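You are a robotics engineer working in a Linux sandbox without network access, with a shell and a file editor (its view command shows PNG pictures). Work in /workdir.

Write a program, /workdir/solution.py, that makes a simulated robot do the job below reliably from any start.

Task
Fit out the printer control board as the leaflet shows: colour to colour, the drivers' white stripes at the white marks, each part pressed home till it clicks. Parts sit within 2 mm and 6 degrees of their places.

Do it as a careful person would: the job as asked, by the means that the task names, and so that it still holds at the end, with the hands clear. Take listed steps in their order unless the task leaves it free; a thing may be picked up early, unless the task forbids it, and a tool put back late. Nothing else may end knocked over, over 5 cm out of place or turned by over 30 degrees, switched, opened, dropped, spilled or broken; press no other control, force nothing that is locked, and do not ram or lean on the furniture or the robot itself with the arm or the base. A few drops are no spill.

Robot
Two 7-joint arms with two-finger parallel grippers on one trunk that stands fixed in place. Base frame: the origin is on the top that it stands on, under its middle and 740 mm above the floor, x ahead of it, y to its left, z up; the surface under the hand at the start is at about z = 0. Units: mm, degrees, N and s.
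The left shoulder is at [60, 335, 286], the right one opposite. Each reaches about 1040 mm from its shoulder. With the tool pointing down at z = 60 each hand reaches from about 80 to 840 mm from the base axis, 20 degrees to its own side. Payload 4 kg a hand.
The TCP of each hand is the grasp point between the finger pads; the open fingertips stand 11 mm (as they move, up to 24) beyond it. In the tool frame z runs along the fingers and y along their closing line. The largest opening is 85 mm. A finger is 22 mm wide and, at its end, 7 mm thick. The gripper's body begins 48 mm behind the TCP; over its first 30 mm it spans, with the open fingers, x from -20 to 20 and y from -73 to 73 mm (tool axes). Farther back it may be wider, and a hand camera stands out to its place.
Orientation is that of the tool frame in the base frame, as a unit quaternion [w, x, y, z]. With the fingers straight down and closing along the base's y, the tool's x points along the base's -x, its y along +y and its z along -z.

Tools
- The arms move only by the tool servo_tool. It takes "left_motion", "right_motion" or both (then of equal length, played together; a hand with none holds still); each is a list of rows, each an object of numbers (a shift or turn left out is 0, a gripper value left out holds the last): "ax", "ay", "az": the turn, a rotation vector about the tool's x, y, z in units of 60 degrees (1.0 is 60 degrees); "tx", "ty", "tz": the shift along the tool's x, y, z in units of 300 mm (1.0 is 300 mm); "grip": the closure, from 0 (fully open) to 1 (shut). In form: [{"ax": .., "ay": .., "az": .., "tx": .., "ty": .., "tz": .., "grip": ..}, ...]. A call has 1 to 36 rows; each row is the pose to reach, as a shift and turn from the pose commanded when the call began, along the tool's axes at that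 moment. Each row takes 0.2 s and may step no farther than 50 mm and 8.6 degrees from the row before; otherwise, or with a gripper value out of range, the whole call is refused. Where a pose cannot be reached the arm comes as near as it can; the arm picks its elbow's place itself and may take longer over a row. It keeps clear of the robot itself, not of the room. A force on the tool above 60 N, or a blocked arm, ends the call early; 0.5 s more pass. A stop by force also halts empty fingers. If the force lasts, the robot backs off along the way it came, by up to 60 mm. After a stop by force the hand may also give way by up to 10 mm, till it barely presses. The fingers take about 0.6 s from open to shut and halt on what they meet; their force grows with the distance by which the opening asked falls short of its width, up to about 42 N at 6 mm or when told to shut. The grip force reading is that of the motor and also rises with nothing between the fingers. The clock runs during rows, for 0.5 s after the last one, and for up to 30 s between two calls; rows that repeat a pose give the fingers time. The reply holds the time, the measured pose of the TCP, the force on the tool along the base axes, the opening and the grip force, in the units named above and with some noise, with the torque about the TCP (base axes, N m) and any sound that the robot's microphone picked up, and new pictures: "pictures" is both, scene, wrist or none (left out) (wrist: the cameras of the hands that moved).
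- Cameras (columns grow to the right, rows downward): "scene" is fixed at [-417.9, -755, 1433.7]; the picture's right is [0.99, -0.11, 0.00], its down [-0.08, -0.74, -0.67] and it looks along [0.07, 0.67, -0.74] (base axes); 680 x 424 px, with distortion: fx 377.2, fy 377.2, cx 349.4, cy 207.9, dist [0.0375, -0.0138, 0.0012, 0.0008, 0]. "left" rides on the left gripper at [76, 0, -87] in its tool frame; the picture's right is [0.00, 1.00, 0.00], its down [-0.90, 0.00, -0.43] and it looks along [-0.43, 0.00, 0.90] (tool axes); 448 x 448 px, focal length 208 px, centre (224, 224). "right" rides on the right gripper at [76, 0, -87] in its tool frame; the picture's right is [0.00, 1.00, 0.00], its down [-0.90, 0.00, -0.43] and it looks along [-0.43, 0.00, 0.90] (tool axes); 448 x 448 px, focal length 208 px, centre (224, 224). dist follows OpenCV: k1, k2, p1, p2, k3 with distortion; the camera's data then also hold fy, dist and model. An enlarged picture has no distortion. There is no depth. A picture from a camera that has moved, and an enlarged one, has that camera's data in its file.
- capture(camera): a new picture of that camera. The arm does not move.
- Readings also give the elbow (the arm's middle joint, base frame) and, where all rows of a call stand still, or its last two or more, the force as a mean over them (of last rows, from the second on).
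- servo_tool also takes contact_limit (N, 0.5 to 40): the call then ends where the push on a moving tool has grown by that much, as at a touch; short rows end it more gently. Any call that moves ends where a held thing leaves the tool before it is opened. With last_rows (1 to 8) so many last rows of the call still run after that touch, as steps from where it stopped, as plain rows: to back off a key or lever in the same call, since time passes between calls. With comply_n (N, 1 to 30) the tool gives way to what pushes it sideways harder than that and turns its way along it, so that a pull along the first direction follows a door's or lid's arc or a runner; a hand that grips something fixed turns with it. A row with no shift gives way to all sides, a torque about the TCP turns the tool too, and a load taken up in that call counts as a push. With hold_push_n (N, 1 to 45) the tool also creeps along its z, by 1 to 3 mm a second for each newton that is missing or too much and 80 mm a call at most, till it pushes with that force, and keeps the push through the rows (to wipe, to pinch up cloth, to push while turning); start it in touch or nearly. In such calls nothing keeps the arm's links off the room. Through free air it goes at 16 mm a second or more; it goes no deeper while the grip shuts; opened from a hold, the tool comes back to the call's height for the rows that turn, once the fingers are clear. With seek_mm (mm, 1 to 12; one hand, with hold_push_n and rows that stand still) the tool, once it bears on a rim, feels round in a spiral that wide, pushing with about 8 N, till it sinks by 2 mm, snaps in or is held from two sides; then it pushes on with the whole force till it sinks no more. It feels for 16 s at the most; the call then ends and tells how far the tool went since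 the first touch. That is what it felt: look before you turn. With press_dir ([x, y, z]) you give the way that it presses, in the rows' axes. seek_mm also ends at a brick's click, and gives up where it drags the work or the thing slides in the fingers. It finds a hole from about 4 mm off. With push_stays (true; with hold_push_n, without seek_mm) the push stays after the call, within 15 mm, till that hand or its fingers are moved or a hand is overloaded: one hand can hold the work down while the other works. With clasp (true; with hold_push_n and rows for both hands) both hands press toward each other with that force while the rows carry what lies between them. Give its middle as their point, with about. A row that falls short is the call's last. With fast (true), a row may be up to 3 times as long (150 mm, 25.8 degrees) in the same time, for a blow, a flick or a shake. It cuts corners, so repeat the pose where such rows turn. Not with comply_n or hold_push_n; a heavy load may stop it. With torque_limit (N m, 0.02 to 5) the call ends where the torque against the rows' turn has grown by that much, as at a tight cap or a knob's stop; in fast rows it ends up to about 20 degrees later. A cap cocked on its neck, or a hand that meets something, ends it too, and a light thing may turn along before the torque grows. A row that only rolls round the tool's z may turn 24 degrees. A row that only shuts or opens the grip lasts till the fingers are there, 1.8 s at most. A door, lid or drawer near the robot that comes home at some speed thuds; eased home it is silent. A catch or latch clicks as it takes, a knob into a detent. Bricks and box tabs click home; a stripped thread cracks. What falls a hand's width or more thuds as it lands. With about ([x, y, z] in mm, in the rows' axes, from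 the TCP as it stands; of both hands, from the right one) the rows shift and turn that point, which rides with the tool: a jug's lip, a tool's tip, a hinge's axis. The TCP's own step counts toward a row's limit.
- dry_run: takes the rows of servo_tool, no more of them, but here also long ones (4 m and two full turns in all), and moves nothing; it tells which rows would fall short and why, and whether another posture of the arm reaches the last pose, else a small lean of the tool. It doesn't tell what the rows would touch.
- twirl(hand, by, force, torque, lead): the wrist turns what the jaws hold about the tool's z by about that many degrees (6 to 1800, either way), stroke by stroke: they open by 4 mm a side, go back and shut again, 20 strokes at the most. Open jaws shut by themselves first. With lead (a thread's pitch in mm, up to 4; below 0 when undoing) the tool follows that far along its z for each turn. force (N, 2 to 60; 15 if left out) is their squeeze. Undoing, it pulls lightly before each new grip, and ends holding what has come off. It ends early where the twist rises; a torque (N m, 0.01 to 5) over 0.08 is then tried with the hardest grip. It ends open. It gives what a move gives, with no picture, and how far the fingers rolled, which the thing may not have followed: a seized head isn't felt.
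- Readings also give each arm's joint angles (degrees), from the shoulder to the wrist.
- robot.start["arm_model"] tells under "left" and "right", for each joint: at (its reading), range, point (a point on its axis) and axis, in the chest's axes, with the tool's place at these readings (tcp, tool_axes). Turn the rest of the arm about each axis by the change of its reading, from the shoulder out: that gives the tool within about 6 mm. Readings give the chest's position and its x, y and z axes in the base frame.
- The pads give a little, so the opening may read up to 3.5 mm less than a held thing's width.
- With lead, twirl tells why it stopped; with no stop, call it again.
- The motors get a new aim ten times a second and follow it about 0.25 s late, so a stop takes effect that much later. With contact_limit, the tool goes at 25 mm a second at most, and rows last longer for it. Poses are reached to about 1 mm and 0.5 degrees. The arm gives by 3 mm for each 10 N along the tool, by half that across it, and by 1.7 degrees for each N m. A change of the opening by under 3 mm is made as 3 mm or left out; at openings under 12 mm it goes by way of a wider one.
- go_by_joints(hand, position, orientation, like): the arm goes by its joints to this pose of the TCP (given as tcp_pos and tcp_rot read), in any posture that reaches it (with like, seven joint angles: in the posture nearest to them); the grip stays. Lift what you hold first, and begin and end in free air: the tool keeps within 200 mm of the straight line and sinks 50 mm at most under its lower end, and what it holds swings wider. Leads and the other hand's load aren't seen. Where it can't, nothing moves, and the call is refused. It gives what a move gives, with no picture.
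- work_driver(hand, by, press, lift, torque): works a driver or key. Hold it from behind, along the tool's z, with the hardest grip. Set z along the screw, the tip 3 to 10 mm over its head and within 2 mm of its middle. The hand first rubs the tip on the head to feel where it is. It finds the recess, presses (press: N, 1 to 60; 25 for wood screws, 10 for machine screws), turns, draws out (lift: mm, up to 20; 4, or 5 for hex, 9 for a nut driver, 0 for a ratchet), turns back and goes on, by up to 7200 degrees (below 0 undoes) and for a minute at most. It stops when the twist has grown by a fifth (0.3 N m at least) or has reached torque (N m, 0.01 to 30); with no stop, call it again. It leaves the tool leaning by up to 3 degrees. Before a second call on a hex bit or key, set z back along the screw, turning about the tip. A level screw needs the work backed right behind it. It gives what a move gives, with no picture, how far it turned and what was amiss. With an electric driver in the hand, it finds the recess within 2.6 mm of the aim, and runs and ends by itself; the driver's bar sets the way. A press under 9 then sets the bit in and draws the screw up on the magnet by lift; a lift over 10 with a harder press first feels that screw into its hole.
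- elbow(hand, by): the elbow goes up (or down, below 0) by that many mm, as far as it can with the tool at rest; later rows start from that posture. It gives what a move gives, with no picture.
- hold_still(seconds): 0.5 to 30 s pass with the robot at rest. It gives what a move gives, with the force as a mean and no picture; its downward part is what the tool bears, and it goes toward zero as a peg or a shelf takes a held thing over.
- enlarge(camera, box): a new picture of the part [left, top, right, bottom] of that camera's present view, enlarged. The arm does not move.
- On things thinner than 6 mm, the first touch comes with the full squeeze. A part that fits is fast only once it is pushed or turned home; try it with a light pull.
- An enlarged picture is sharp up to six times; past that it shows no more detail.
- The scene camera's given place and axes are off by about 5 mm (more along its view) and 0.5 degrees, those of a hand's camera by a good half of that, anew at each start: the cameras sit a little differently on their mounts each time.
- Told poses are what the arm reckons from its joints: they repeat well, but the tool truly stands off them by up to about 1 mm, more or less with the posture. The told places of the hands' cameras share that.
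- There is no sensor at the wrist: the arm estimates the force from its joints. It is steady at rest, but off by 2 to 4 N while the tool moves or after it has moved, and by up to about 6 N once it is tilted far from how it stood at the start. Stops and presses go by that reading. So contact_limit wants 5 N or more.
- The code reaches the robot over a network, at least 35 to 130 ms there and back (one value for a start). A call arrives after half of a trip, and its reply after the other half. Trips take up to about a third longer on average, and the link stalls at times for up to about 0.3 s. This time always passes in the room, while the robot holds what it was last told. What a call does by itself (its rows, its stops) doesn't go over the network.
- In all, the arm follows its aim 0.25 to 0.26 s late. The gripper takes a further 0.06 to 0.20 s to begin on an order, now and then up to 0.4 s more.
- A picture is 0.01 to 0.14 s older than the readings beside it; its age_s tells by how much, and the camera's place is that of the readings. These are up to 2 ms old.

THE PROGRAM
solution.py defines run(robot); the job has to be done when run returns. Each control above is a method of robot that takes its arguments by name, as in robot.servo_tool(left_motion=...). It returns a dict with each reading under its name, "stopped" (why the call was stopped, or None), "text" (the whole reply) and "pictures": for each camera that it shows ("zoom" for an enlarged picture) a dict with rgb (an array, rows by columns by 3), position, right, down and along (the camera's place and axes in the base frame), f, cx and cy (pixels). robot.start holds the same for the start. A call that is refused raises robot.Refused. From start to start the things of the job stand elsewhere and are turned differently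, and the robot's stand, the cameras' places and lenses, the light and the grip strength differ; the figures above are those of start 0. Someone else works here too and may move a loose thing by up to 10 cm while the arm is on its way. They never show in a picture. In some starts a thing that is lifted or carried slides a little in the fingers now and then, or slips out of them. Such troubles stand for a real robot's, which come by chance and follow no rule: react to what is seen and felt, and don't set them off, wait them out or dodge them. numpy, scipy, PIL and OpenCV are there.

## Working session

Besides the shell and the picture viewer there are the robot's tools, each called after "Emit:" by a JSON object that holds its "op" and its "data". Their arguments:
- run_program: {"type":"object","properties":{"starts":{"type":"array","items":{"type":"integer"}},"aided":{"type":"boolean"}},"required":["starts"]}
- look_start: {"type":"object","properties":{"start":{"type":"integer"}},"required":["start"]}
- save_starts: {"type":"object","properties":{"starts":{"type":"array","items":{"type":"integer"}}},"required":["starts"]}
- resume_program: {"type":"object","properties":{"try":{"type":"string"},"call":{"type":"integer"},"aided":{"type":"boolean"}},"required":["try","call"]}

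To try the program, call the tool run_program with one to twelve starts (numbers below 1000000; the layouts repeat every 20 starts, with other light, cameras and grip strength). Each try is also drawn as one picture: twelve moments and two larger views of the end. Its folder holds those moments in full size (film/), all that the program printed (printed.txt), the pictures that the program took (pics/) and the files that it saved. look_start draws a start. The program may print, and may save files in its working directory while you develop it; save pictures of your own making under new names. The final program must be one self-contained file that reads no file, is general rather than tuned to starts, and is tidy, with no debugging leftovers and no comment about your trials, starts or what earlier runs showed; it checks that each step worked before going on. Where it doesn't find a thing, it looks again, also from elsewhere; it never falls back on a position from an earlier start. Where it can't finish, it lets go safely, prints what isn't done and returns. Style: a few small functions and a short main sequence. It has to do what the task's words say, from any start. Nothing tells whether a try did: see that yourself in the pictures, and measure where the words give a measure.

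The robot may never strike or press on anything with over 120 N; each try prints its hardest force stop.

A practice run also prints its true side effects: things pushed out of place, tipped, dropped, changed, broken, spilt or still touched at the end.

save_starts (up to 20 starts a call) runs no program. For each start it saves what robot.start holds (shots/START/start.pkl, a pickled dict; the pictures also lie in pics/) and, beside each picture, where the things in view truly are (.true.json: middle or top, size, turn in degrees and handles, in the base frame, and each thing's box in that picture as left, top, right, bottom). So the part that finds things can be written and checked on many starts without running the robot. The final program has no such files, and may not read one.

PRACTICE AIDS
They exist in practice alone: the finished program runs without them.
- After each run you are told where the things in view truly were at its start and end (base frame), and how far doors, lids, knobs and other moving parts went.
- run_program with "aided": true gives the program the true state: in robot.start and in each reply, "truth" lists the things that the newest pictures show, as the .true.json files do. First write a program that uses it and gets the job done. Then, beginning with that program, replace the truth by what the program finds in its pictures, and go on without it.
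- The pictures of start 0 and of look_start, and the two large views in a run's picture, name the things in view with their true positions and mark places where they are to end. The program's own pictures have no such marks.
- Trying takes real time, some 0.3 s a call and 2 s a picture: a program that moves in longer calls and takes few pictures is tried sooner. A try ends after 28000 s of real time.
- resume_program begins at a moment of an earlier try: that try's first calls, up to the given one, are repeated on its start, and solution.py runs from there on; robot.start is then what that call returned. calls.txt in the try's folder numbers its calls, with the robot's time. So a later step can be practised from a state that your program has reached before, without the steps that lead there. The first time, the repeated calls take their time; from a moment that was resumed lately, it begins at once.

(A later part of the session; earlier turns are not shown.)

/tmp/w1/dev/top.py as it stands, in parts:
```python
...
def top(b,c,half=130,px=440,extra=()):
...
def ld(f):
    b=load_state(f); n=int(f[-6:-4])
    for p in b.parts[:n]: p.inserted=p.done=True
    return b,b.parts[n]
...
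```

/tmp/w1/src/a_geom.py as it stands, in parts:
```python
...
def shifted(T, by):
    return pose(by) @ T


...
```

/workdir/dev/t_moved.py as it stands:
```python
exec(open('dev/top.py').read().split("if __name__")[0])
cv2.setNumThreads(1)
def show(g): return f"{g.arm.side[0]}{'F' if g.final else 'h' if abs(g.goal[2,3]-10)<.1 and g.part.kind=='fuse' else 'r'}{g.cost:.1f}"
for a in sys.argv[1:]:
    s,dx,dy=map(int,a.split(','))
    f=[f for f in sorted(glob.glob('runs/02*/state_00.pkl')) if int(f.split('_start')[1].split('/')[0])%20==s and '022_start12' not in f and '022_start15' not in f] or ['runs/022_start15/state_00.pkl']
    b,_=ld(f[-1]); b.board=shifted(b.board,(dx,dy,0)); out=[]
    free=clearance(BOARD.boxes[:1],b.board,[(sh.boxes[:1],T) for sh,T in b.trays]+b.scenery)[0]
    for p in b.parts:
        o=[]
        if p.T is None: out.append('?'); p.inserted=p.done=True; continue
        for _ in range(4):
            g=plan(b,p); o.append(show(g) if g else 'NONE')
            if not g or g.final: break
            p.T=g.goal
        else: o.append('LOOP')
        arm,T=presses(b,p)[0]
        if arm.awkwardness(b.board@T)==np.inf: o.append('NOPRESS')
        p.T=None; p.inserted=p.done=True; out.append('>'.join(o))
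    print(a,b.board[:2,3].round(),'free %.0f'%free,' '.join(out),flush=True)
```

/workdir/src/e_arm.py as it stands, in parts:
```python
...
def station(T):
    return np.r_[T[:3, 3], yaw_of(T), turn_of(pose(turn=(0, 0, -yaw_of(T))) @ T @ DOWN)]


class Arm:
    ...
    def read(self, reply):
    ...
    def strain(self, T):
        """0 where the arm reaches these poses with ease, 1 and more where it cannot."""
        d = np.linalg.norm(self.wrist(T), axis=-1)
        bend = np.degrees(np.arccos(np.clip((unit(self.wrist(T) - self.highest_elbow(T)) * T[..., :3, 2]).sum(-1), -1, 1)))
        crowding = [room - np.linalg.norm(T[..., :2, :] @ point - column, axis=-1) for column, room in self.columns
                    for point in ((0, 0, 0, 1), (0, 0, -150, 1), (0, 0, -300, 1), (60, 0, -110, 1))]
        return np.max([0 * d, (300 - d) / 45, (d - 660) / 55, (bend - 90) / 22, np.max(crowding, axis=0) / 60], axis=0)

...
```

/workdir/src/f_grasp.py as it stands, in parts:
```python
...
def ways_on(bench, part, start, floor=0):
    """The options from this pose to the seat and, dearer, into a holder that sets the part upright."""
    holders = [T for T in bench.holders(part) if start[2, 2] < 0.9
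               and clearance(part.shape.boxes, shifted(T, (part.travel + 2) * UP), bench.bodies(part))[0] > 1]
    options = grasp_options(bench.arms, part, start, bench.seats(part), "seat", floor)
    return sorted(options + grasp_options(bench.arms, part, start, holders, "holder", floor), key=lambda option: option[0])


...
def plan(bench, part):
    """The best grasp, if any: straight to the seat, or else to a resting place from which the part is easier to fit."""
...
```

```bash
cd /workdir; cat src/a_geom.py src/b_shapes.py; cat dev/dbg.py dev/dbg2.py dev/dbg3.py
```

```text
import contextlib
import functools
import itertools
import re

import cv2
import numpy as np
from scipy.optimize import least_squares
from scipy.spatial import KDTree
from scipy.spatial.transform import Rotation


# ---------------------------------------------------------------- poses (4 x 4 matrices, mm and degrees)

def pose(at=(0, 0, 0), turn=(0, 0, 0)):
    """A pose from a place and a rotation vector."""
    T = np.eye(4)
    T[:3, :3] = cv2.Rodrigues(np.radians(np.array(turn, float)))[0]
    T[:3, 3] = at
    return T


def turn_of(T):
    return Rotation.from_matrix(T[:3, :3]).as_rotvec(degrees=True)


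def inv(T):
    out = np.eye(4)
    out[:3, :3] = T[:3, :3].T
    out[:3, 3] = -T[:3, :3].T @ T[:3, 3]
    return out


def apply(T, points):
    return np.asarray(points, float) @ T[:3, :3].T + T[:3, 3]


def shifted(T, by):
    return pose(by) @ T


def gap(A, B):
    """Distance and angle between two poses."""
    return np.linalg.norm(A[:3, 3] - B[:3, 3]), np.linalg.norm(turn_of(inv(A) @ B))


def wrap(angle):
    return (angle + 180) % 360 - 180


def unit(v):
    return v / np.maximum(np.linalg.norm(v, axis=-1, keepdims=True), 1e-9)


# ---------------------------------------------------------------- shapes of the things

UP = np.array([0, 0, 1.0])


class Shape:
    """A body as boxes, with points along the edges that a camera can see of it."""

    def __init__(self, spacing=0.8):
        self.spacing = spacing
        self.boxes = np.zeros((0, 2, 3))
        self.edges = np.zeros((0, 13))  # point, tangent, the two faces' normals, rounding
        self.skins = []  # corners, normal (of a flat patch), whether it has the part's colour

    def line(self, a, b, n1, n2, radius=0.0):
        length = np.linalg.norm(b - a)
        count = int(np.clip(round(length / self.spacing) - 1, 1, 40))
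        s = (np.arange(count)[:, None] + 1) / (count + 1)
        rest = np.r_[(b - a) / length, n1, n2, radius]
        self.edges = np.vstack([self.edges, np.c_[a + s * (b - a), np.tile(rest, (count, 1))]])

    def box(self, x, y, z, size, coloured=False, radius=0.0, edges="all"):
        """A box with its middle at x, y, from z upward; edges: 'all', 'upper', 'top' or None."""
        half = np.array(size, float) / 2
        mid = np.array([x, y, z + half[2]])
        self.boxes = np.concatenate([self.boxes, [[mid - half, mid + half]]])
        if coloured is not None:
            self.skins.append((corners(self.boxes[-1:]), None, coloured))
        E = np.eye(3)
        for (i, j, k), sj, sk in itertools.product(((0, 1, 2), (1, 2, 0), (2, 0, 1)), (-1, 1), (-1, 1)):
            n1, n2 = sj * E[j], sk * E[k]
            if edges and (n1 + n2)[2] >= {"all": -1, "upper": 0, "top": 1}[edges]:
                at = mid + (n1 + n2) * (half - radius)
                self.line(at - E[i] * (half - radius), at + E[i] * (half - radius), n1, n2, radius)

    def patch(self, mid, size, normal=UP, coloured=False):
        """A rectangle of another colour on a face."""
        mid, normal = np.array(mid, float), np.array(normal, float)
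        u, v = (np.eye(3)[i] * size[k] / 2 for k, i in enumerate(np.flatnonzero(normal == 0)))
        ring = [mid - u - v, mid + u - v, mid + u + v, mid - u + v]
        self.skins.append((np.array(ring), normal, coloured))
        for a, b in zip(ring, ring[1:] + ring[:1]):
            self.line(a, b, normal, normal)

    def circle(self, x, y, z, r):
        """A disc of another colour on a top face."""
        a = np.linspace(0, 2 * np.pi, int(2 * np.pi * r / self.spacing), endpoint=False)
        out, up = np.c_[np.cos(a), np.sin(a), 0 * a], np.tile(UP, (len(a), 1))
        self.skins.append((out * r + [x, y, z], UP, False))
        self.edges = np.vstack([self.edges, np.c_[out * r + [x, y, z], np.cross(up, out), up, up, 0 * a]])


def corners(boxes):
    return boxes[:, list(itertools.product((0, 1), repeat=3)), np.arange(3)].reshape(-1, 3)


def driver_shape(colour):
    s = Shape()
    for x in (-6.35, 6.35):
        s.box(x, 0, 6, (2.54, 20.32, 2.5))
        for i in range(8):
            s.box(x, (i - 3.5) * 2.54, 0, (0.8, 0.8, 6), coloured=None)
    s.box(0, 0, 8.5, (15.24, 20.32, 1.6), True, 0.1)
    s.patch((0, 8.45, 10.12), (14.6, 3))
    s.patch((0, -2, 10.12), (8.1, 8.1), coloured=colour == "yellow")  # the gold pad
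    return s


def heatsink_shape():
    s = Shape(1.0)
    s.box(0, 0, 0, (13, 13, 2), None)
    for x, y in itertools.product((-5.5, -1.83, 1.83, 5.5), repeat=2):
        s.box(x, y, 2, (2, 2, 10), None, edges="upper" if max(abs(x), abs(y)) > 5 else "top")
    s.skins.append((corners(np.array([[(-6.3, -6.3, 0), (6.3, 6.3, 11.5)]])), None, True))
    return s


def fuse_shape():
    s = Shape(0.6)
    for y in (-4.65, 4.65):
        s.box(0, y, 0, (0.8, 5.2, 6.5))
    s.box(0, 0, 6.5, (5, 19, 12.5), True, 0.5)
    return s


def block_shape(poles):
    s = Shape()
    s.box(0, 0, 0, (5.08 * poles, 7, 8.5), True, 0.6)
    s.box(0, 0, 8, (5.08 * poles, 13, 12), True, 0.4)
    for x in (np.arange(poles) - (poles - 1) / 2) * 5.08:
        s.circle(x, 0, 20.2, 1.9)
        s.patch((x, -6.7, 14), (3.2, 4), (0, -1, 0))
    return s


def radio_shape():
    s = Shape()
    s.box(0, 0, 0, (10, 3, 6.5), edges=None)
    s.box(0, 0, 6.5, (12, 6, 2.5), edges=None)
    s.box(0, 0, 9, (18, 24, 1.6), True, 0.2)
    s.box(0, 0, 10.6, (15, 16, 3.2), False, 0.3, "upper")
    return s


def fan_shape():
    s = Shape(1.5)
    s.box(0, 0, 0, (88, 44, 12), True)
    for side in (-1, 1):
        s.patch((side * 22, 0, 12.02), (39, 39))
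        s.patch((side * 22, 0, -0.02), (39, 39), -UP)
        s.box(side * 53, 0, 0, (18, 14, 5), True, edges="top")
        s.box(side * 70, 0, 0, (12.5, 12.5, 7.9), None, edges=None)
        s.circle(side * 70, 0, 8, 8.7)
        ring = s.skins.pop()[0]
        s.skins.append((np.vstack([ring, ring * [1, 1, 0]]), None, True))
        s.circle(side * 70, 0, 8.02, 3.9)
    return s


PCB, RIM, HOLDER = 14.6, 23.05, 16.5
DRIVER_PLACES = {"red": -42, "green": -14, "blue": 14, "yellow": 42}
SOCKETS = [(colour, x + d, 28, (4.7, 22.9), (2.7, 20.9)) for colour, x in DRIVER_PLACES.items() for d in (-6.35, 6.35)] + [
    ("green", -64, -30, (25, 11.7), (22.5, 9.15)), ("orange", -28, -30, (19.9, 11.7), (17.4, 9.15)),
    ("red", 4, -30, (6.9, 20.7), (3.1, 16.9)), ("blue", 30, -30, (6.9, 20.7), (3.1, 16.9)),
    (None, 64, -30, (14.3, 7.3), (12.1, 5.1))]


def board_shape():
    s = Shape(2.0)
    s.box(0, 0, 0, (220, 150, 8), None, edges=None)
    s.box(0, 0, 8, (170, 110, PCB - 8), None, edges="top")
    for colour, x, y, outer, mouth in SOCKETS:
        s.box(x, y, PCB, (*outer, RIM - PCB), colour, edges="upper")
        s.patch((x, y, RIM), mouth, coloured=colour)
    for x in DRIVER_PLACES.values():
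        s.patch((x, 43.5, PCB), (16.1, 3.1))
        s.box(x, 7, PCB, (5, 5, 6.3), None, edges=None)
        s.circle(x, 7, 21, 2.65)
    for side in (-1, 1):
        s.box(side * 70, 28, PCB, (13, 13, 25.8), None, edges=None)
        s.box(side * 70, 28, 40.6, (6.5, 6.5, 9.9), None, edges=None)
        s.circle(side * 70, 28, 40.55, 6.6)
        s.circle(side * 70, 28, 50.55, 2.5)
        s.circle(side * 80, 50, 16.5, 2.5)
        s.circle(side * 80, -50, 16.5, 2.5)
    s.box(-72, -4, PCB, (12, 12, 6.9), None, edges="upper")
    s.box(79, -4, PCB, (12, 9, 3.25), None, edges="top")
    s.box(0, -7, PCB, (14, 14, 1.3), None, edges="top")
    return s


def tray_shape(holders, slotted=False):
    """A wooden parts board with its black holders."""
    s = Shape(2.0)
    s.box(0, 0, 0, (170, 220, 8))
    for x, y, size in holders:
        s.box(x, y, 8, (*size, HOLDER - 8))
        if slotted:
            s.patch((x, y, HOLDER), np.subtract(size, 3.8))
    return s


BOARD = board_shape()
FUSE_HOLDERS = [(60, -70), (20, -70)]
TRAYS = [tray_shape([(x, y, (8, 17)) for x in (-40, 40) for y in (-75, -25)]),
         tray_shape([(x, y, (8.1, 22)) for x, y in FUSE_HOLDERS] + [(-45, -75, (27.5, 14.2)), (-45, -20, (22.4, 14.2)), (40, -18, (17.2, 10.2))], True)]
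SIDES = [(0, 0, 0), (180, 0, 0), (90, 0, 0), (-90, 0, 0), (0, 90, 0), (0, -90, 0)]


class Part:
    """A part: its shape, its seat on the board, and where it is believed to be."""

    def __init__(self, colour, kind, shape, seat, travel, body, axes, turns, rests):
        self.name, self.colour, self.kind, self.shape = f"{colour} {kind}", colour, kind, shape
        self.seat = pose(seat)
        self.travel = travel  # from the mouth of its socket to home
        self.body = np.array([(-body[0] / 2, -body[1] / 2, body[2]), (body[0] / 2, body[1] / 2, body[3])])  # where it is gripped
        self.axes = axes  # along which the fingers may close on it, the better first
        self.turns = [pose(turn=(0, 0, a)) for a in range(0, 360, 360 // turns)]  # turns that leave it the same
        self.rests = [pose(turn=turn) for turn in rests]  # the ways it can lie
        half_turn = pose(turn=(180, 0, 0) if kind == "fuse" else (0, 0, 180))
        self.twin = pose(self.body.mean(0)) @ half_turn @ pose(-self.body.mean(0))  # the turn in which it looks most alike
        points = corners(shape.boxes)
        self.middle = (points.min(0) + points.max(0)) / 2
        self.radius = np.linalg.norm(points - self.middle, axis=1).max()
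        self.top = points[:, 2].max()
        self.T, self.last_seen = None, None  # its pose while it lies loose; where to look for it first
        self.inserted = self.done = False
        self.proud = 0  # how high it stands over home
        self.presses = self.stuck = self.vain_searches = 0  # how often it was pressed, could not be taken, could not be found
        self.doubtful = False  # it may lie askew, so it is to be laid down and looked at afresh
        self.failures = []  # arms and tool poses with which it could not be handled

    def centre(self):
        return apply(self.T, self.middle)

    def lose(self, near):
        self.T, self.last_seen, self.inserted, self.doubtful = None, np.r_[near[:2], 12], False, False

    def unseat(self, T):
        self.T, self.inserted, self.doubtful = T, False, True

    def failures_like(self, arm, T):
        """How often this arm has failed at the part with the tool turned about as in these poses."""
        return sum((other is arm) * ((P[:3, :3] * T[..., :3, :3]).sum((-1, -2)) > 2.8) for other, P in self.failures)


def leaflet_parts():
    """The parts in the order of the leaflet's steps."""
    drivers = [Part(c, "driver", driver_shape(c), (x, 28, RIM - 6), 6, (15.24, 20.32, 6, 10.1), (1, 0), 1, SIDES)
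               for c, x in DRIVER_PLACES.items()]
    heatsinks = [Part(c, "heatsink", heatsink_shape(), (x, 27, RIM + 4.1), 0, (13, 13, 0, 12), (1, 0), 4, SIDES[:3])
                 for c, x in DRIVER_PLACES.items()]
    fuses = [Part(c, "fuse", fuse_shape(), (x, -30, RIM - 6.5), 6.5, (5, 19, 6.5, 19), (1, 0), 2, SIDES[:3] + SIDES[4:5])
             for c, x in (("red", 4), ("blue", 30))]
    blocks = [Part(c, "terminal block", block_shape(poles), (x, -30, RIM - 8), 8, (5.08 * poles, 13, 8, 20), (0, 1), 1, SIDES)
              for c, x, poles in (("green", -64, 4), ("orange", -28, 3))]
    radio = Part("purple", "radio module", radio_shape(), (64, -30, RIM - 6.5), 6.5, (18, 24, 6.5, 10.6), (1, 0), 2,
                 SIDES[:2] + [(41, 0, 0), (0, 66, 0)])
    fan = Part("teal", "fan bridge", fan_shape(), (0, 28, 40.6), 10, (88, 44, 0, 12), (1,), 2, SIDES[:1])
    return drivers + heatsinks + fuses + blocks + [radio, fan]



import json, pickle, time, builtins
np.set_printoptions(precision=2,suppress=True,linewidth=170)
_log=open('log.txt','w')
def log(*a): builtins.print(*a,file=_log,flush=True)
_n=[0]
def save(name,v,*things):
    _n[0]+=1; name=f'{_n[0]:03d}_'+name.replace(' ','_')
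    pickle.dump(dict(v.__dict__,soft=None,hsv=None,clear=None,ridges=None,extra=LAST.pop('extra',None),things=[T for s,T in things]),open(name+'.pkl','wb'))
    im=cv2.resize(np.ascontiguousarray(v.rgb[:,:,::-1]),None,fx=2,fy=2,interpolation=cv2.INTER_CUBIC)
    for (s,T),c in zip(things,[(255,0,255),(0,255,255),(255,255,0)]*9):
        for u in v.outline(s,T)[1]: cv2.circle(im,tuple(np.round((u*2+.5)*16).astype(int)),18,c,-1,cv2.LINE_AA,4)
    cv2.imwrite(name+'.jpg',im); return name
_play=Arm.play
def play(self,poses,opening=None,**o):
    ok=_play(self,poses,opening,**o)
    if not ok and not o: log('PLAY FAILED',self.side,station(poses[-1]),station(self.tool),self.joints,self.force)
    return ok
Arm.play=play
_sw=Arm.swing
def sw(self,*a):
    j=self.joints; ok=_sw(self,*a); log('  swing',self.side,np.array(a).round(),ok,j.round()); return ok
Arm.swing=sw
_rd=Arm.read; ELB={}; LAST={}
def rd(self,reply):
    _rd(self,reply); ELB.setdefault(self.side,[]).append(np.r_[self.elbow,self.joints,self.tool[:3,3]]); LAST['t']=reply['t']
    if reply.get('stopped') and 'as much as was asked' not in str(reply['stopped']): log('    STOPPED',reply['stopped'],'t',reply['t'])
    if reply.get('heard'): log('    HEARD',reply['heard'],'t',reply['t'])
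Arm.read=rd
def elbows():
    for k,v in ELB.items(): log('elbow',k,np.min(v,0)[:10].round(),np.max(v,0)[:10].round())
def _sb(self,*a): Exception.__init__(self,*a); log('SETBACK',*a,'t',LAST['t'])
Setback.__init__=_sb
def state(bench): return dict(board=bench.board,trays=[(TRAYS.index(s),T) for s,T in bench.trays],scenery=bench.scenery,parts={p.name:p.T for p in bench.parts},mounts=[a.mount for a in bench.arms],sags=[0,0])
_id=identify
def identify(bench,looks):
    miss=bench.missing(); t=time.process_time()
    _n[0]+=1; pickle.dump(dict(state(bench),looks=[(c,[[dict(v.__dict__,soft=None,hsv=None,clear=None,ridges=None) for v in s] for s in st]) for c,st in looks]),open(f'{_n[0]:03d}_look.pkl','wb'))
    _id(bench,looks)
    log('identify',_n[0],[(c.round(),[len(s) for s in st]) for c,st in looks],'%.0fs'%(time.process_time()-t),'missing',[p.name for p in bench.missing()])
    for p in miss:
        if p.T is not None: log('    found',p.name,p.centre().round(1),'up',p.T[2,:3],'yaw %.0f'%np.degrees(np.arctan2(p.T[1,0],p.T[0,0])))
_rec=recognise
def recognise(part,point,*a):
    r=_rec(part,point,*a)
    if r[0]>.45: log('      try',part.name,point.round(),'%.2f'%r[0])
    return r
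_sib=sight_board
def sight_board(b,a,*k): r=_sib(b,a,*k); log('  sight',a.side,'%.2f'%r[1],station(b.board@DOWN)[:4]); return r


def _wrap(name, before=None, after=None):
    f=globals()[name]
    def g(*a,**k):
        s=before(*a,**k) if before else None
        r=f(*a,**k)
        if after: after(r,s,*a,**k)
        return r
    globals()[name]=g
def off(A,B): D=inv(A)@B; return np.r_[D[:3,3],turn_of(D)].round(1)+0
def show(g): return f"{g.arm.side:5} {'final' if g.final else 'REST '} cost {g.cost:.2f} axis {g.axis} open+{g.opening-g.width:.0f} touch {int(g.touch)} start {station(g.start@g.G).round()[:6]+0} goal {station(g.goal@g.G).round()[:6]+0}"
T0=time.time()
def _fp(b,p): LAST['part']=p; log('==',p.name,'t',LAST['t'],'real %.0f'%(time.time()-T0)); pickle.dump(state(b),open(f"state_{b.parts.index(p):02d}.pkl",'wb'))
_wrap('fit_part',_fp)
_wrap('plan',lambda *a: time.time(),lambda r,s,b,p: log(' plan',show(r) if r else 'NO WAY','%.0fs'%(time.time()-s)))
def _loc(r,s,b,p,T,v,span): log('  locate',save('loc '+p.name,v,(p.shape,r[0]),(BOARD,b.board),*b.trays),off(T,r[0]),'match %.2f like %.2f'%(r[1],b.likeness(p,r[0],v)),'twin %.2f'%b.likeness(p,r[0]@p.twin,v))
_wrap('locate',None,_loc)
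_wrap('track_trays',lambda b,v: list(b.trays),lambda r,s,b,v: [log('  tray',off(x[1],y[1])[[0,1,5]]) for x,y in zip(s,b.trays) if x[1] is not y[1]])
_wrap('track_trays',None,lambda r,s,b,v: 'held' in LAST and log('  holder',save('hold',v,LAST.pop('held'),*b.trays)))
_wrap('spot_leaflet',None,lambda r,s,*a: log('leaflet',r and [apply(r[1],c).round()[:2] for c in corners(r[0])[[1,5]]]))
_wrap('lower',None,lambda r,s,arm,T,*a: log('  lower %.1f'%r,(arm.tool-T)[:2,3].round(1),'stop' if arm.reply['stopped'] else ''))
_wrap('drag_clear',None,lambda r,s,b,p: log('  DRAGGED to',p.last_seen))
_wrap('pick',None,lambda r,s,b,g: log('  picked w %.1f of %.1f'%(g.arm.width,g.width)))
def _th(r,s,arm,v):
    p=arm.grasp.part; log('  held',(apply(arm.held,p.middle)-apply(s,p.middle)).round(1)+0,turn_of(arm.held@inv(s)).round(1)+0,'match %.2f'%edge_match(p.shape,arm.tool@arm.held,[v]),'w',arm.width); LAST['held']=(p.shape,arm.tool@arm.held); LAST['extra']=dict(name=p.name,tool=arm.tool,prior=s,width=arm.grasp.width,mount=arm.mount)
_wrap('track_held',lambda arm,v: arm.held,_th)
_wrap('hang_lower',lambda arm,by: arm.held,lambda r,s,arm,by: log('  HANG %.1f'%by,(arm.held-s)[:3,3].round(1)))
def _tb(r,s,b,v,span):
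    n=save('aim',v,(BOARD,b.board),LAST.pop('held')) if 'held' in LAST else ''
    log('  board',n,r,off(s,b.board)[[0,1,2,5]],'match %.2f'%edge_match(BOARD,b.board,[v]))
_wrap('track_board',lambda b,v,s: b.board,_tb)
def _pu(r,s,b,arm,rest,limit,depth):
    p=LAST["part"]
    h=(arm.tool@arm.held)[2,3]-p.seat[2,3] if arm.grasp else arm.tool[2,3]-p.seat[2,3]-p.top-tip_length(0)
    log('  push',limit,'from %.1f'%(h+s[0]-arm.tool[2,3]),s[1].round(),'to %.1f'%h,(arm.force-rest).round(),'clicked' if b.clicked() else '','w',arm.width)
_wrap('push',lambda b,arm,rest,*a: (arm.tool[2,3],arm.force-rest),_pu)
_wrap('wrong_way_round',None,lambda r,s,b,p,T,v: (r or len(p.turns)==1 and p.inserted) and log('  way round',save('way '+p.name,v,(p.shape,T)),r,'%.2f %.2f'%(b.likeness(p,T,v),b.likeness(p,T@p.twin,v))))
_adv=advance
def advance(b,p):
    try: _adv(b,p)
    except b.robot.Refused as e: log('REFUSED',e); raise
_run=run
def run(robot):
    try: _run(robot)
    finally:
        elbows(); log('END t',LAST['t'],'real %.0f'%(time.time()-T0))
        L=open('log.txt').read(); print('setbacks',L.count('SETBACK'),'refused',L.count('REFUSED'),'snaps',L.count('snap'),'gave up',L.count('GAVE UP'),L.splitlines()[-1])


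cv2.setNumThreads(1)
TRUTH={}; CUR={}
def tname(p): return {'driver':p.colour+' stepper driver','heatsink':p.colour+' heat sink','radio module':'radio module','fan bridge':'fan bridge'}.get(p.kind,p.name)
class Proxy:
    def __init__(s,r): s.r=r; s.start=r.start; s.Refused=r.Refused; s.note(r.start); s.spent={}
    def note(s,reply):
        for t in reply.get('truth') or []:
            t=dict({'yaw':0,'tilt':0},**t); o=TRUTH.get(t['name']); c=np.array(t['centre'])
            if o and t['name']!=CUR.get('name') and (np.abs(c-o['centre']).max()>2.5 or (abs(wrap(t['yaw']-o['yaw']))>4 and t['tilt']<45)):
                log('    MOVED',t['name'],o['centre'],o['yaw'],o['tilt'],'->',t['centre'],t['yaw'],t['tilt'],'t',o['t'],reply.get('t'))
            TRUTH[t['name']]=dict(t,t=reply.get('t'))
    def __getattr__(s,k):
        f=getattr(s.r,k)
        def g(**a):
            t=time.time(); r=f(**a); e=s.spent.setdefault(k,[0,0]); e[0]+=1; e[1]+=time.time()-t; s.note(r); return r
        return g
def terr(p,T,frame=np.eye(4)):
    t=TRUTH.get(tname(p))
    return '' if not t else f"TRUE {((np.array(t['centre'])-apply(T,p.middle))@frame[:3,:3]).round(1)+0} yaw {t['yaw']:.0f} tilt {t['tilt']}/{np.degrees(np.arccos(np.clip(T[2,2],-1,1))):.0f}"
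def _th3(r,s,arm,v):
    p=arm.grasp.part
    if TRUTH: log('       ',terr(p,arm.tool@arm.held,arm.tool)); LAST['extra']['truth']=TRUTH.get(tname(p))
_wrap('track_held',None,_th3)
_wrap('locate',None,lambda r,s,b,p,*a: TRUTH and log('       ',terr(p,r[0])))
_fit3=fit_part; _adv3=advance
def advance(b,p):
    CUR['n']+=1
    if CUR['n']>10 or time.time()-T0>6000: raise KeyError
    _adv3(b,p)
def fit_part(b,p):
    CUR.update(name=tname(p),n=0)
    try: _fit3(b,p)
    except (Setback,KeyError): log('GAVE UP',p.name)
_run3=run
def run(robot):
    robot=Proxy(robot)
    try: _run3(robot)
    finally: log('spent',{k:(v[0],round(v[1])) for k,v in robot.spent.items()},'cpu %.0f'%time.process_time(),'rss',__import__('resource').getrusage(0).ru_maxrss//1024)
```

```bash
cd /workdir; cat dev/ed.py; python3 - <<'E'
s=open('src/e_arm.py').read()
old="""        crowding = [room - np.linalg.norm(T[..., :2, :] @ point - column, axis=-1) for column, room in self.columns
                    for point in ((0, 0, 0, 1), (0, 0, -150, 1), (0, 0, -300, 1), (60, 0, -110, 1))]
"""
new="""        crowding = [room - slim - np.linalg.norm(T[..., :2, :] @ (x, 0, z, 1) - column, axis=-1) for column, room in self.columns
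                    for x, z, slim in ((0, 0, 35), (0, -150, 0), (0, -300, 0), (60, -110, 0))]
"""
assert old in s
open('src/e_arm.py','w').write(s.replace(old,new))
E
./build.sh; cat dev/top.py | head -40; (timeout 560 python3 dev/t_moved.py 15,-69,23 3,-73,0 > /tmp/mv1.txt 2>&1 &) ; timeout 560 python3 dev/t_moved.py 7,-73,0 18,-73,0 > /tmp/mv2.txt 2>&1; sleep 5; cat /tmp/mv1.txt /tmp/mv2.txt
```

```text
def sub(p,*pairs):
    p='/workdir/src/'+p if '/' not in p else p
    s=open(p).read()
    for a,b in pairs:
        assert a in s,(p,a)
        s=s.replace(a,b)
    open(p,'w').write(s)
def cut(p,a,b,new):
    p='/workdir/src/'+p if '/' not in p else p
    s=open(p).read(); i=s.index(a); j=s.index(b,i) if b else len(s); open(p,'w').write(s[:i]+new+s[j:])
exec(open('dev/load.py').read())
def top(b,c,half=130,px=440,extra=()):
    im=np.full((px,px,3),255,np.uint8); s=px/2/half
    def P(p): return np.round(np.c_[px/2-(p[:,1]-c[1])*s,px/2-(p[:,0]-c[0])*s]).astype(np.int32)
    def draw(boxes,T,col,fill=False):
        for bx in boxes:
            h=cv2.convexHull(P(apply(T,corners(bx[None]))))
            cv2.fillConvexPoly(im,h,col) if fill else cv2.polylines(im,[h],True,col,1,cv2.LINE_AA)
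    for sh,T in b.trays: draw(sh.boxes[:1],T,(150,200,230),True); draw(sh.boxes[1:],T,(0,0,0),True)
    draw(BOARD.boxes,b.board,(90,90,90))
    for bx,T in b.scenery: draw(bx,T,(200,0,200))
    C=dict(red=(0,0,255),green=(0,160,0),blue=(255,0,0),yellow=(0,200,200),orange=(0,128,255),purple=(200,0,150),teal=(160,160,0))
    for p in b.parts:
        if b.part_pose(p) is not None: draw(p.shape.boxes,b.part_pose(p),C[p.colour])
    for bx,T in extra: draw(bx,T,(80,80,80))
    for a in b.arms:
        d=unit(a.shoulder[:2]-c[:2]); cv2.arrowedLine(im,(px//2,px//2),(int(px/2-d[1]*60),int(px/2-d[0]*60)),(0,0,0) if a.side=='left' else (0,0,200),1,cv2.LINE_AA)
    return im
def ld(f):
    b=load_state(f); n=int(f[-6:-4])
    for p in b.parts[:n]: p.inserted=p.done=True
    return b,b.parts[n]
if __name__=='__main__':
    ims=[]
    for f in sys.argv[1:]:
        b,p=ld(f); ims.append(top(b,p.centre(),100 if p.radius<30 else 300)); print(f,p.centre(),p.T[:3,:3].round(2).tolist(),b.board[:3,3],yaw_of(b.board@DOWN))
    while len(ims)%2: ims.append(ims[0]*0)
    cv2.imwrite('dev/m.png',np.vstack([np.hstack(ims[i:i+2]) for i in range(0,len(ims),2)]))
15,-69,23 [ 207. -252.] free 10 lF1.2 lF1.1 lF1.3 lF1.6 lF3.4 lF0.5 lF0.7 lF1.0 rr3.9>NONE rh11.6>rF3.3 rF3.1 lF5.8 rF4.5 ?
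7,-73,0 [ 210. -281.] free 10 lF1.2 lF1.5 lF2.1 lF2.9 lF0.4 lF0.6 lF1.3 lF2.0 rF4.4 rF3.0 lr3.8>lF0.0 lr3.7>lF0.3 rr0.0>lF1.7 rF1.9
18,-73,0 [ 205. -215.] free 10 lF0.9 lF1.1 lF1.1 lF1.4 lF0.3 lF0.5 lF0.7 lF0.7 rF5.2 rr3.0>lh9.0>rF2.7 rr4.9>lF0.0 lF2.8 rr0.1>lF1.9 rF1.2
```

```bash
cd /workdir; cat /tmp/mv1.txt; cat dev/load.py; cat > /tmp/q10.py <<'E'
exec(open('dev/top.py').read().split("if __name__")[0])
cv2.setNumThreads(1)
np.set_printoptions(precision=2,suppress=True)
def show(g): return f"{g.arm.side:5} {'final' if g.final else 'REST '} cost {g.cost:.2f} axis {g.axis} start {station(g.start@g.G).round()[:6]+0} goal {station(g.goal@g.G).round()[:6]+0}" if g else None
s,dx,dy=15,-69,23
f=[f for f in sorted(glob.glob('runs/02*/state_00.pkl')) if int(f.split('_start')[1].split('/')[0])%20==s and '022_start12' not in f and '022_start15' not in f] or ['runs/022_start15/state_00.pkl']
b,_=ld(f[-1]); b.board=shifted(b.board,(dx,dy,0))
for p in b.parts[:8]: p.T=None; p.inserted=p.done=True
p=b.parts[8]; print(p.T.round(2),b.board.round(2),[T[:3,3] for _,T in b.trays])
cv2.imwrite('dev/m.png',top(b,np.array([250,-250,0]),400,700))
g=plan(b,p); print(show(g)); print(g.goal.round(2)); p.T=g.goal
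w=ways_on(b,p,p.T); print(len(w),[(round(o[0],1),o[2].side,o[3],o[5]) for o in w[:20]])
print(show(plan(b,p)))
E
python3 /tmp/q10.py
```

```text
15,-69,23 [ 207. -252.] free 10 lF1.2 lF1.1 lF1.3 lF1.6 lF3.4 lF0.5 lF0.7 lF1.0 rr3.9>NONE rh11.6>rF3.3 rF3.1 lF5.8 rF4.5 ?
import glob as _g
for _f in sorted(_g.glob('/workdir/src/[a-z]_*.py')): exec(compile(open(_f).read(),_f,'exec'))
import pickle,json,time,sys,glob
np.set_printoptions(precision=2,suppress=True,linewidth=170)
class Rb: pass
def fake(s):
    r=Rb(); r.start=pickle.load(open(f'/workdir/shots/{s}/start.pkl','rb')); return r
def truth(s): return {t['name']:t for c in ('left','right','scene') for t in json.load(open(f'/workdir/shots/{s}/pics/000_{c}.true.json'))['things']}
def overlay(v,*things,scale=2):
    im=cv2.resize(np.ascontiguousarray(v.rgb[:,:,::-1]),None,fx=scale,fy=scale,interpolation=cv2.INTER_CUBIC)
    for (s,T),c in zip(things,[(255,0,255),(0,255,255),(255,255,0)]*9):
        for u in v.outline(s,T)[1]: cv2.circle(im,tuple(np.round(((u+.5)*scale-.5)*16).astype(int)),16,c,-1,cv2.LINE_AA,4)
    return im
def old(name,X=np.eye(4)):
    p=json.load(open(name+'.json')); p['rgb']=cv2.imread(name+'.png')[:,:,::-1]
    t=np.array(p['tool']); t[:3,:3]=Rotation.from_matrix(np.array([p[k] for k in('right','down','along')]).T).as_matrix()@MOUNT[:3,:3].T
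    v=View(p,t@MOUNT@X,np.ones(3),[(hand_boxes(p['width'])[:9],t)]); v.tool=t; return v
def pk(name,white=np.ones(3)):
    d=pickle.load(open(name,'rb')); v=View(dict(rgb=d['rgb'],f=d['f'],cx=d['c'][0]+.5,cy=d['c'][1]+.5),d['T'],d.get('white',white),d.get('screens') or d['blockers'][:1]); v.things=d['things']; v.extra=d.get('extra'); return v
def mkview(d):
    return View(dict(rgb=d['rgb'],f=d['f'],cx=d['c'][0]+.5,cy=d['c'][1]+.5),d['T'],d['white'],d.get('screens') or d['blockers'][:1])
def load_state(f,s=None):
    d=pickle.load(open(f,'rb')); s=int(f.split('_start')[1].split('/')[0])%20
    b=Bench(fake(s)); b.board=d['board']; b.trays=[(TRAYS[i],T) for i,T in d['trays']]; b.scenery+=d['scenery']
    for p in b.parts: p.T=d['parts'][p.name]
    b.P={p.name:p for p in b.parts}; b.d=d
    if 'stations' in d: b.stations=[[mkview(v) for v in s] for s in d['stations']]
    return b
[[  -0.05    1.      0.01  220.59]
 [   0.24    0.      0.97 -490.94]
 [   0.97    0.05   -0.24   14.47]
 [   0.      0.      0.      1.  ]] [[  -0.1     0.99    0.    207.42]
 [  -0.99   -0.1     0.   -252.26]
 [   0.      0.      1.      0.  ]
 [   0.      0.      0.      1.  ]] [array([301.53, -43.98,  -0.02]), array([ 307.68, -494.16,   -0.04])]
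right REST  cost 3.88 axis 1 start [ 220. -495.   33.   91.   -3.  -51.] goal [ 338. -507.   35.  -90.    0.   25.]
[[  -0.     -1.     -0.    337.69]
 [  -1.      0.      0.   -489.21]
 [   0.      0.     -1.     26.96]
 [   0.      0.      0.      1.  ]]
0 []
None
```

View /workdir/dev/m.png

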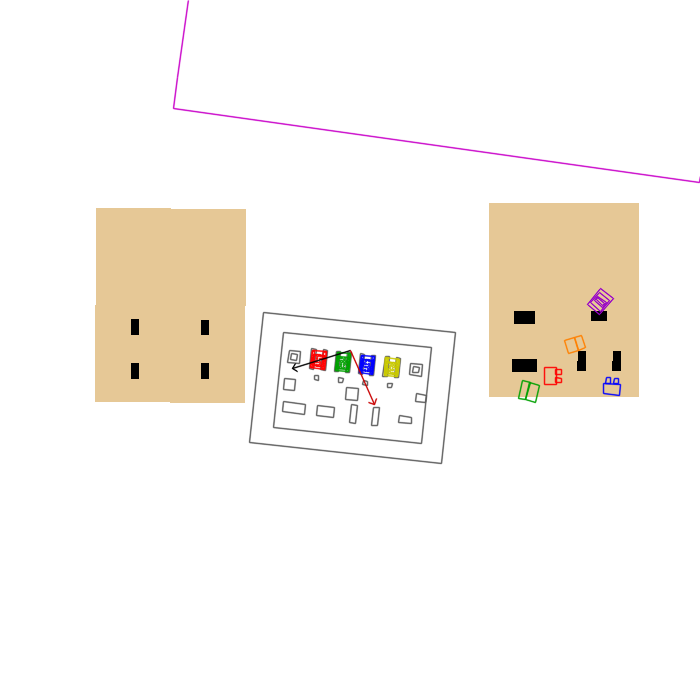

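```bash
cd /workdir; pkill -f t_moved.py; ./build.sh dev/dbg.py dev/dbg2.py dev/dbg3.py
```

```text
(no output)
```

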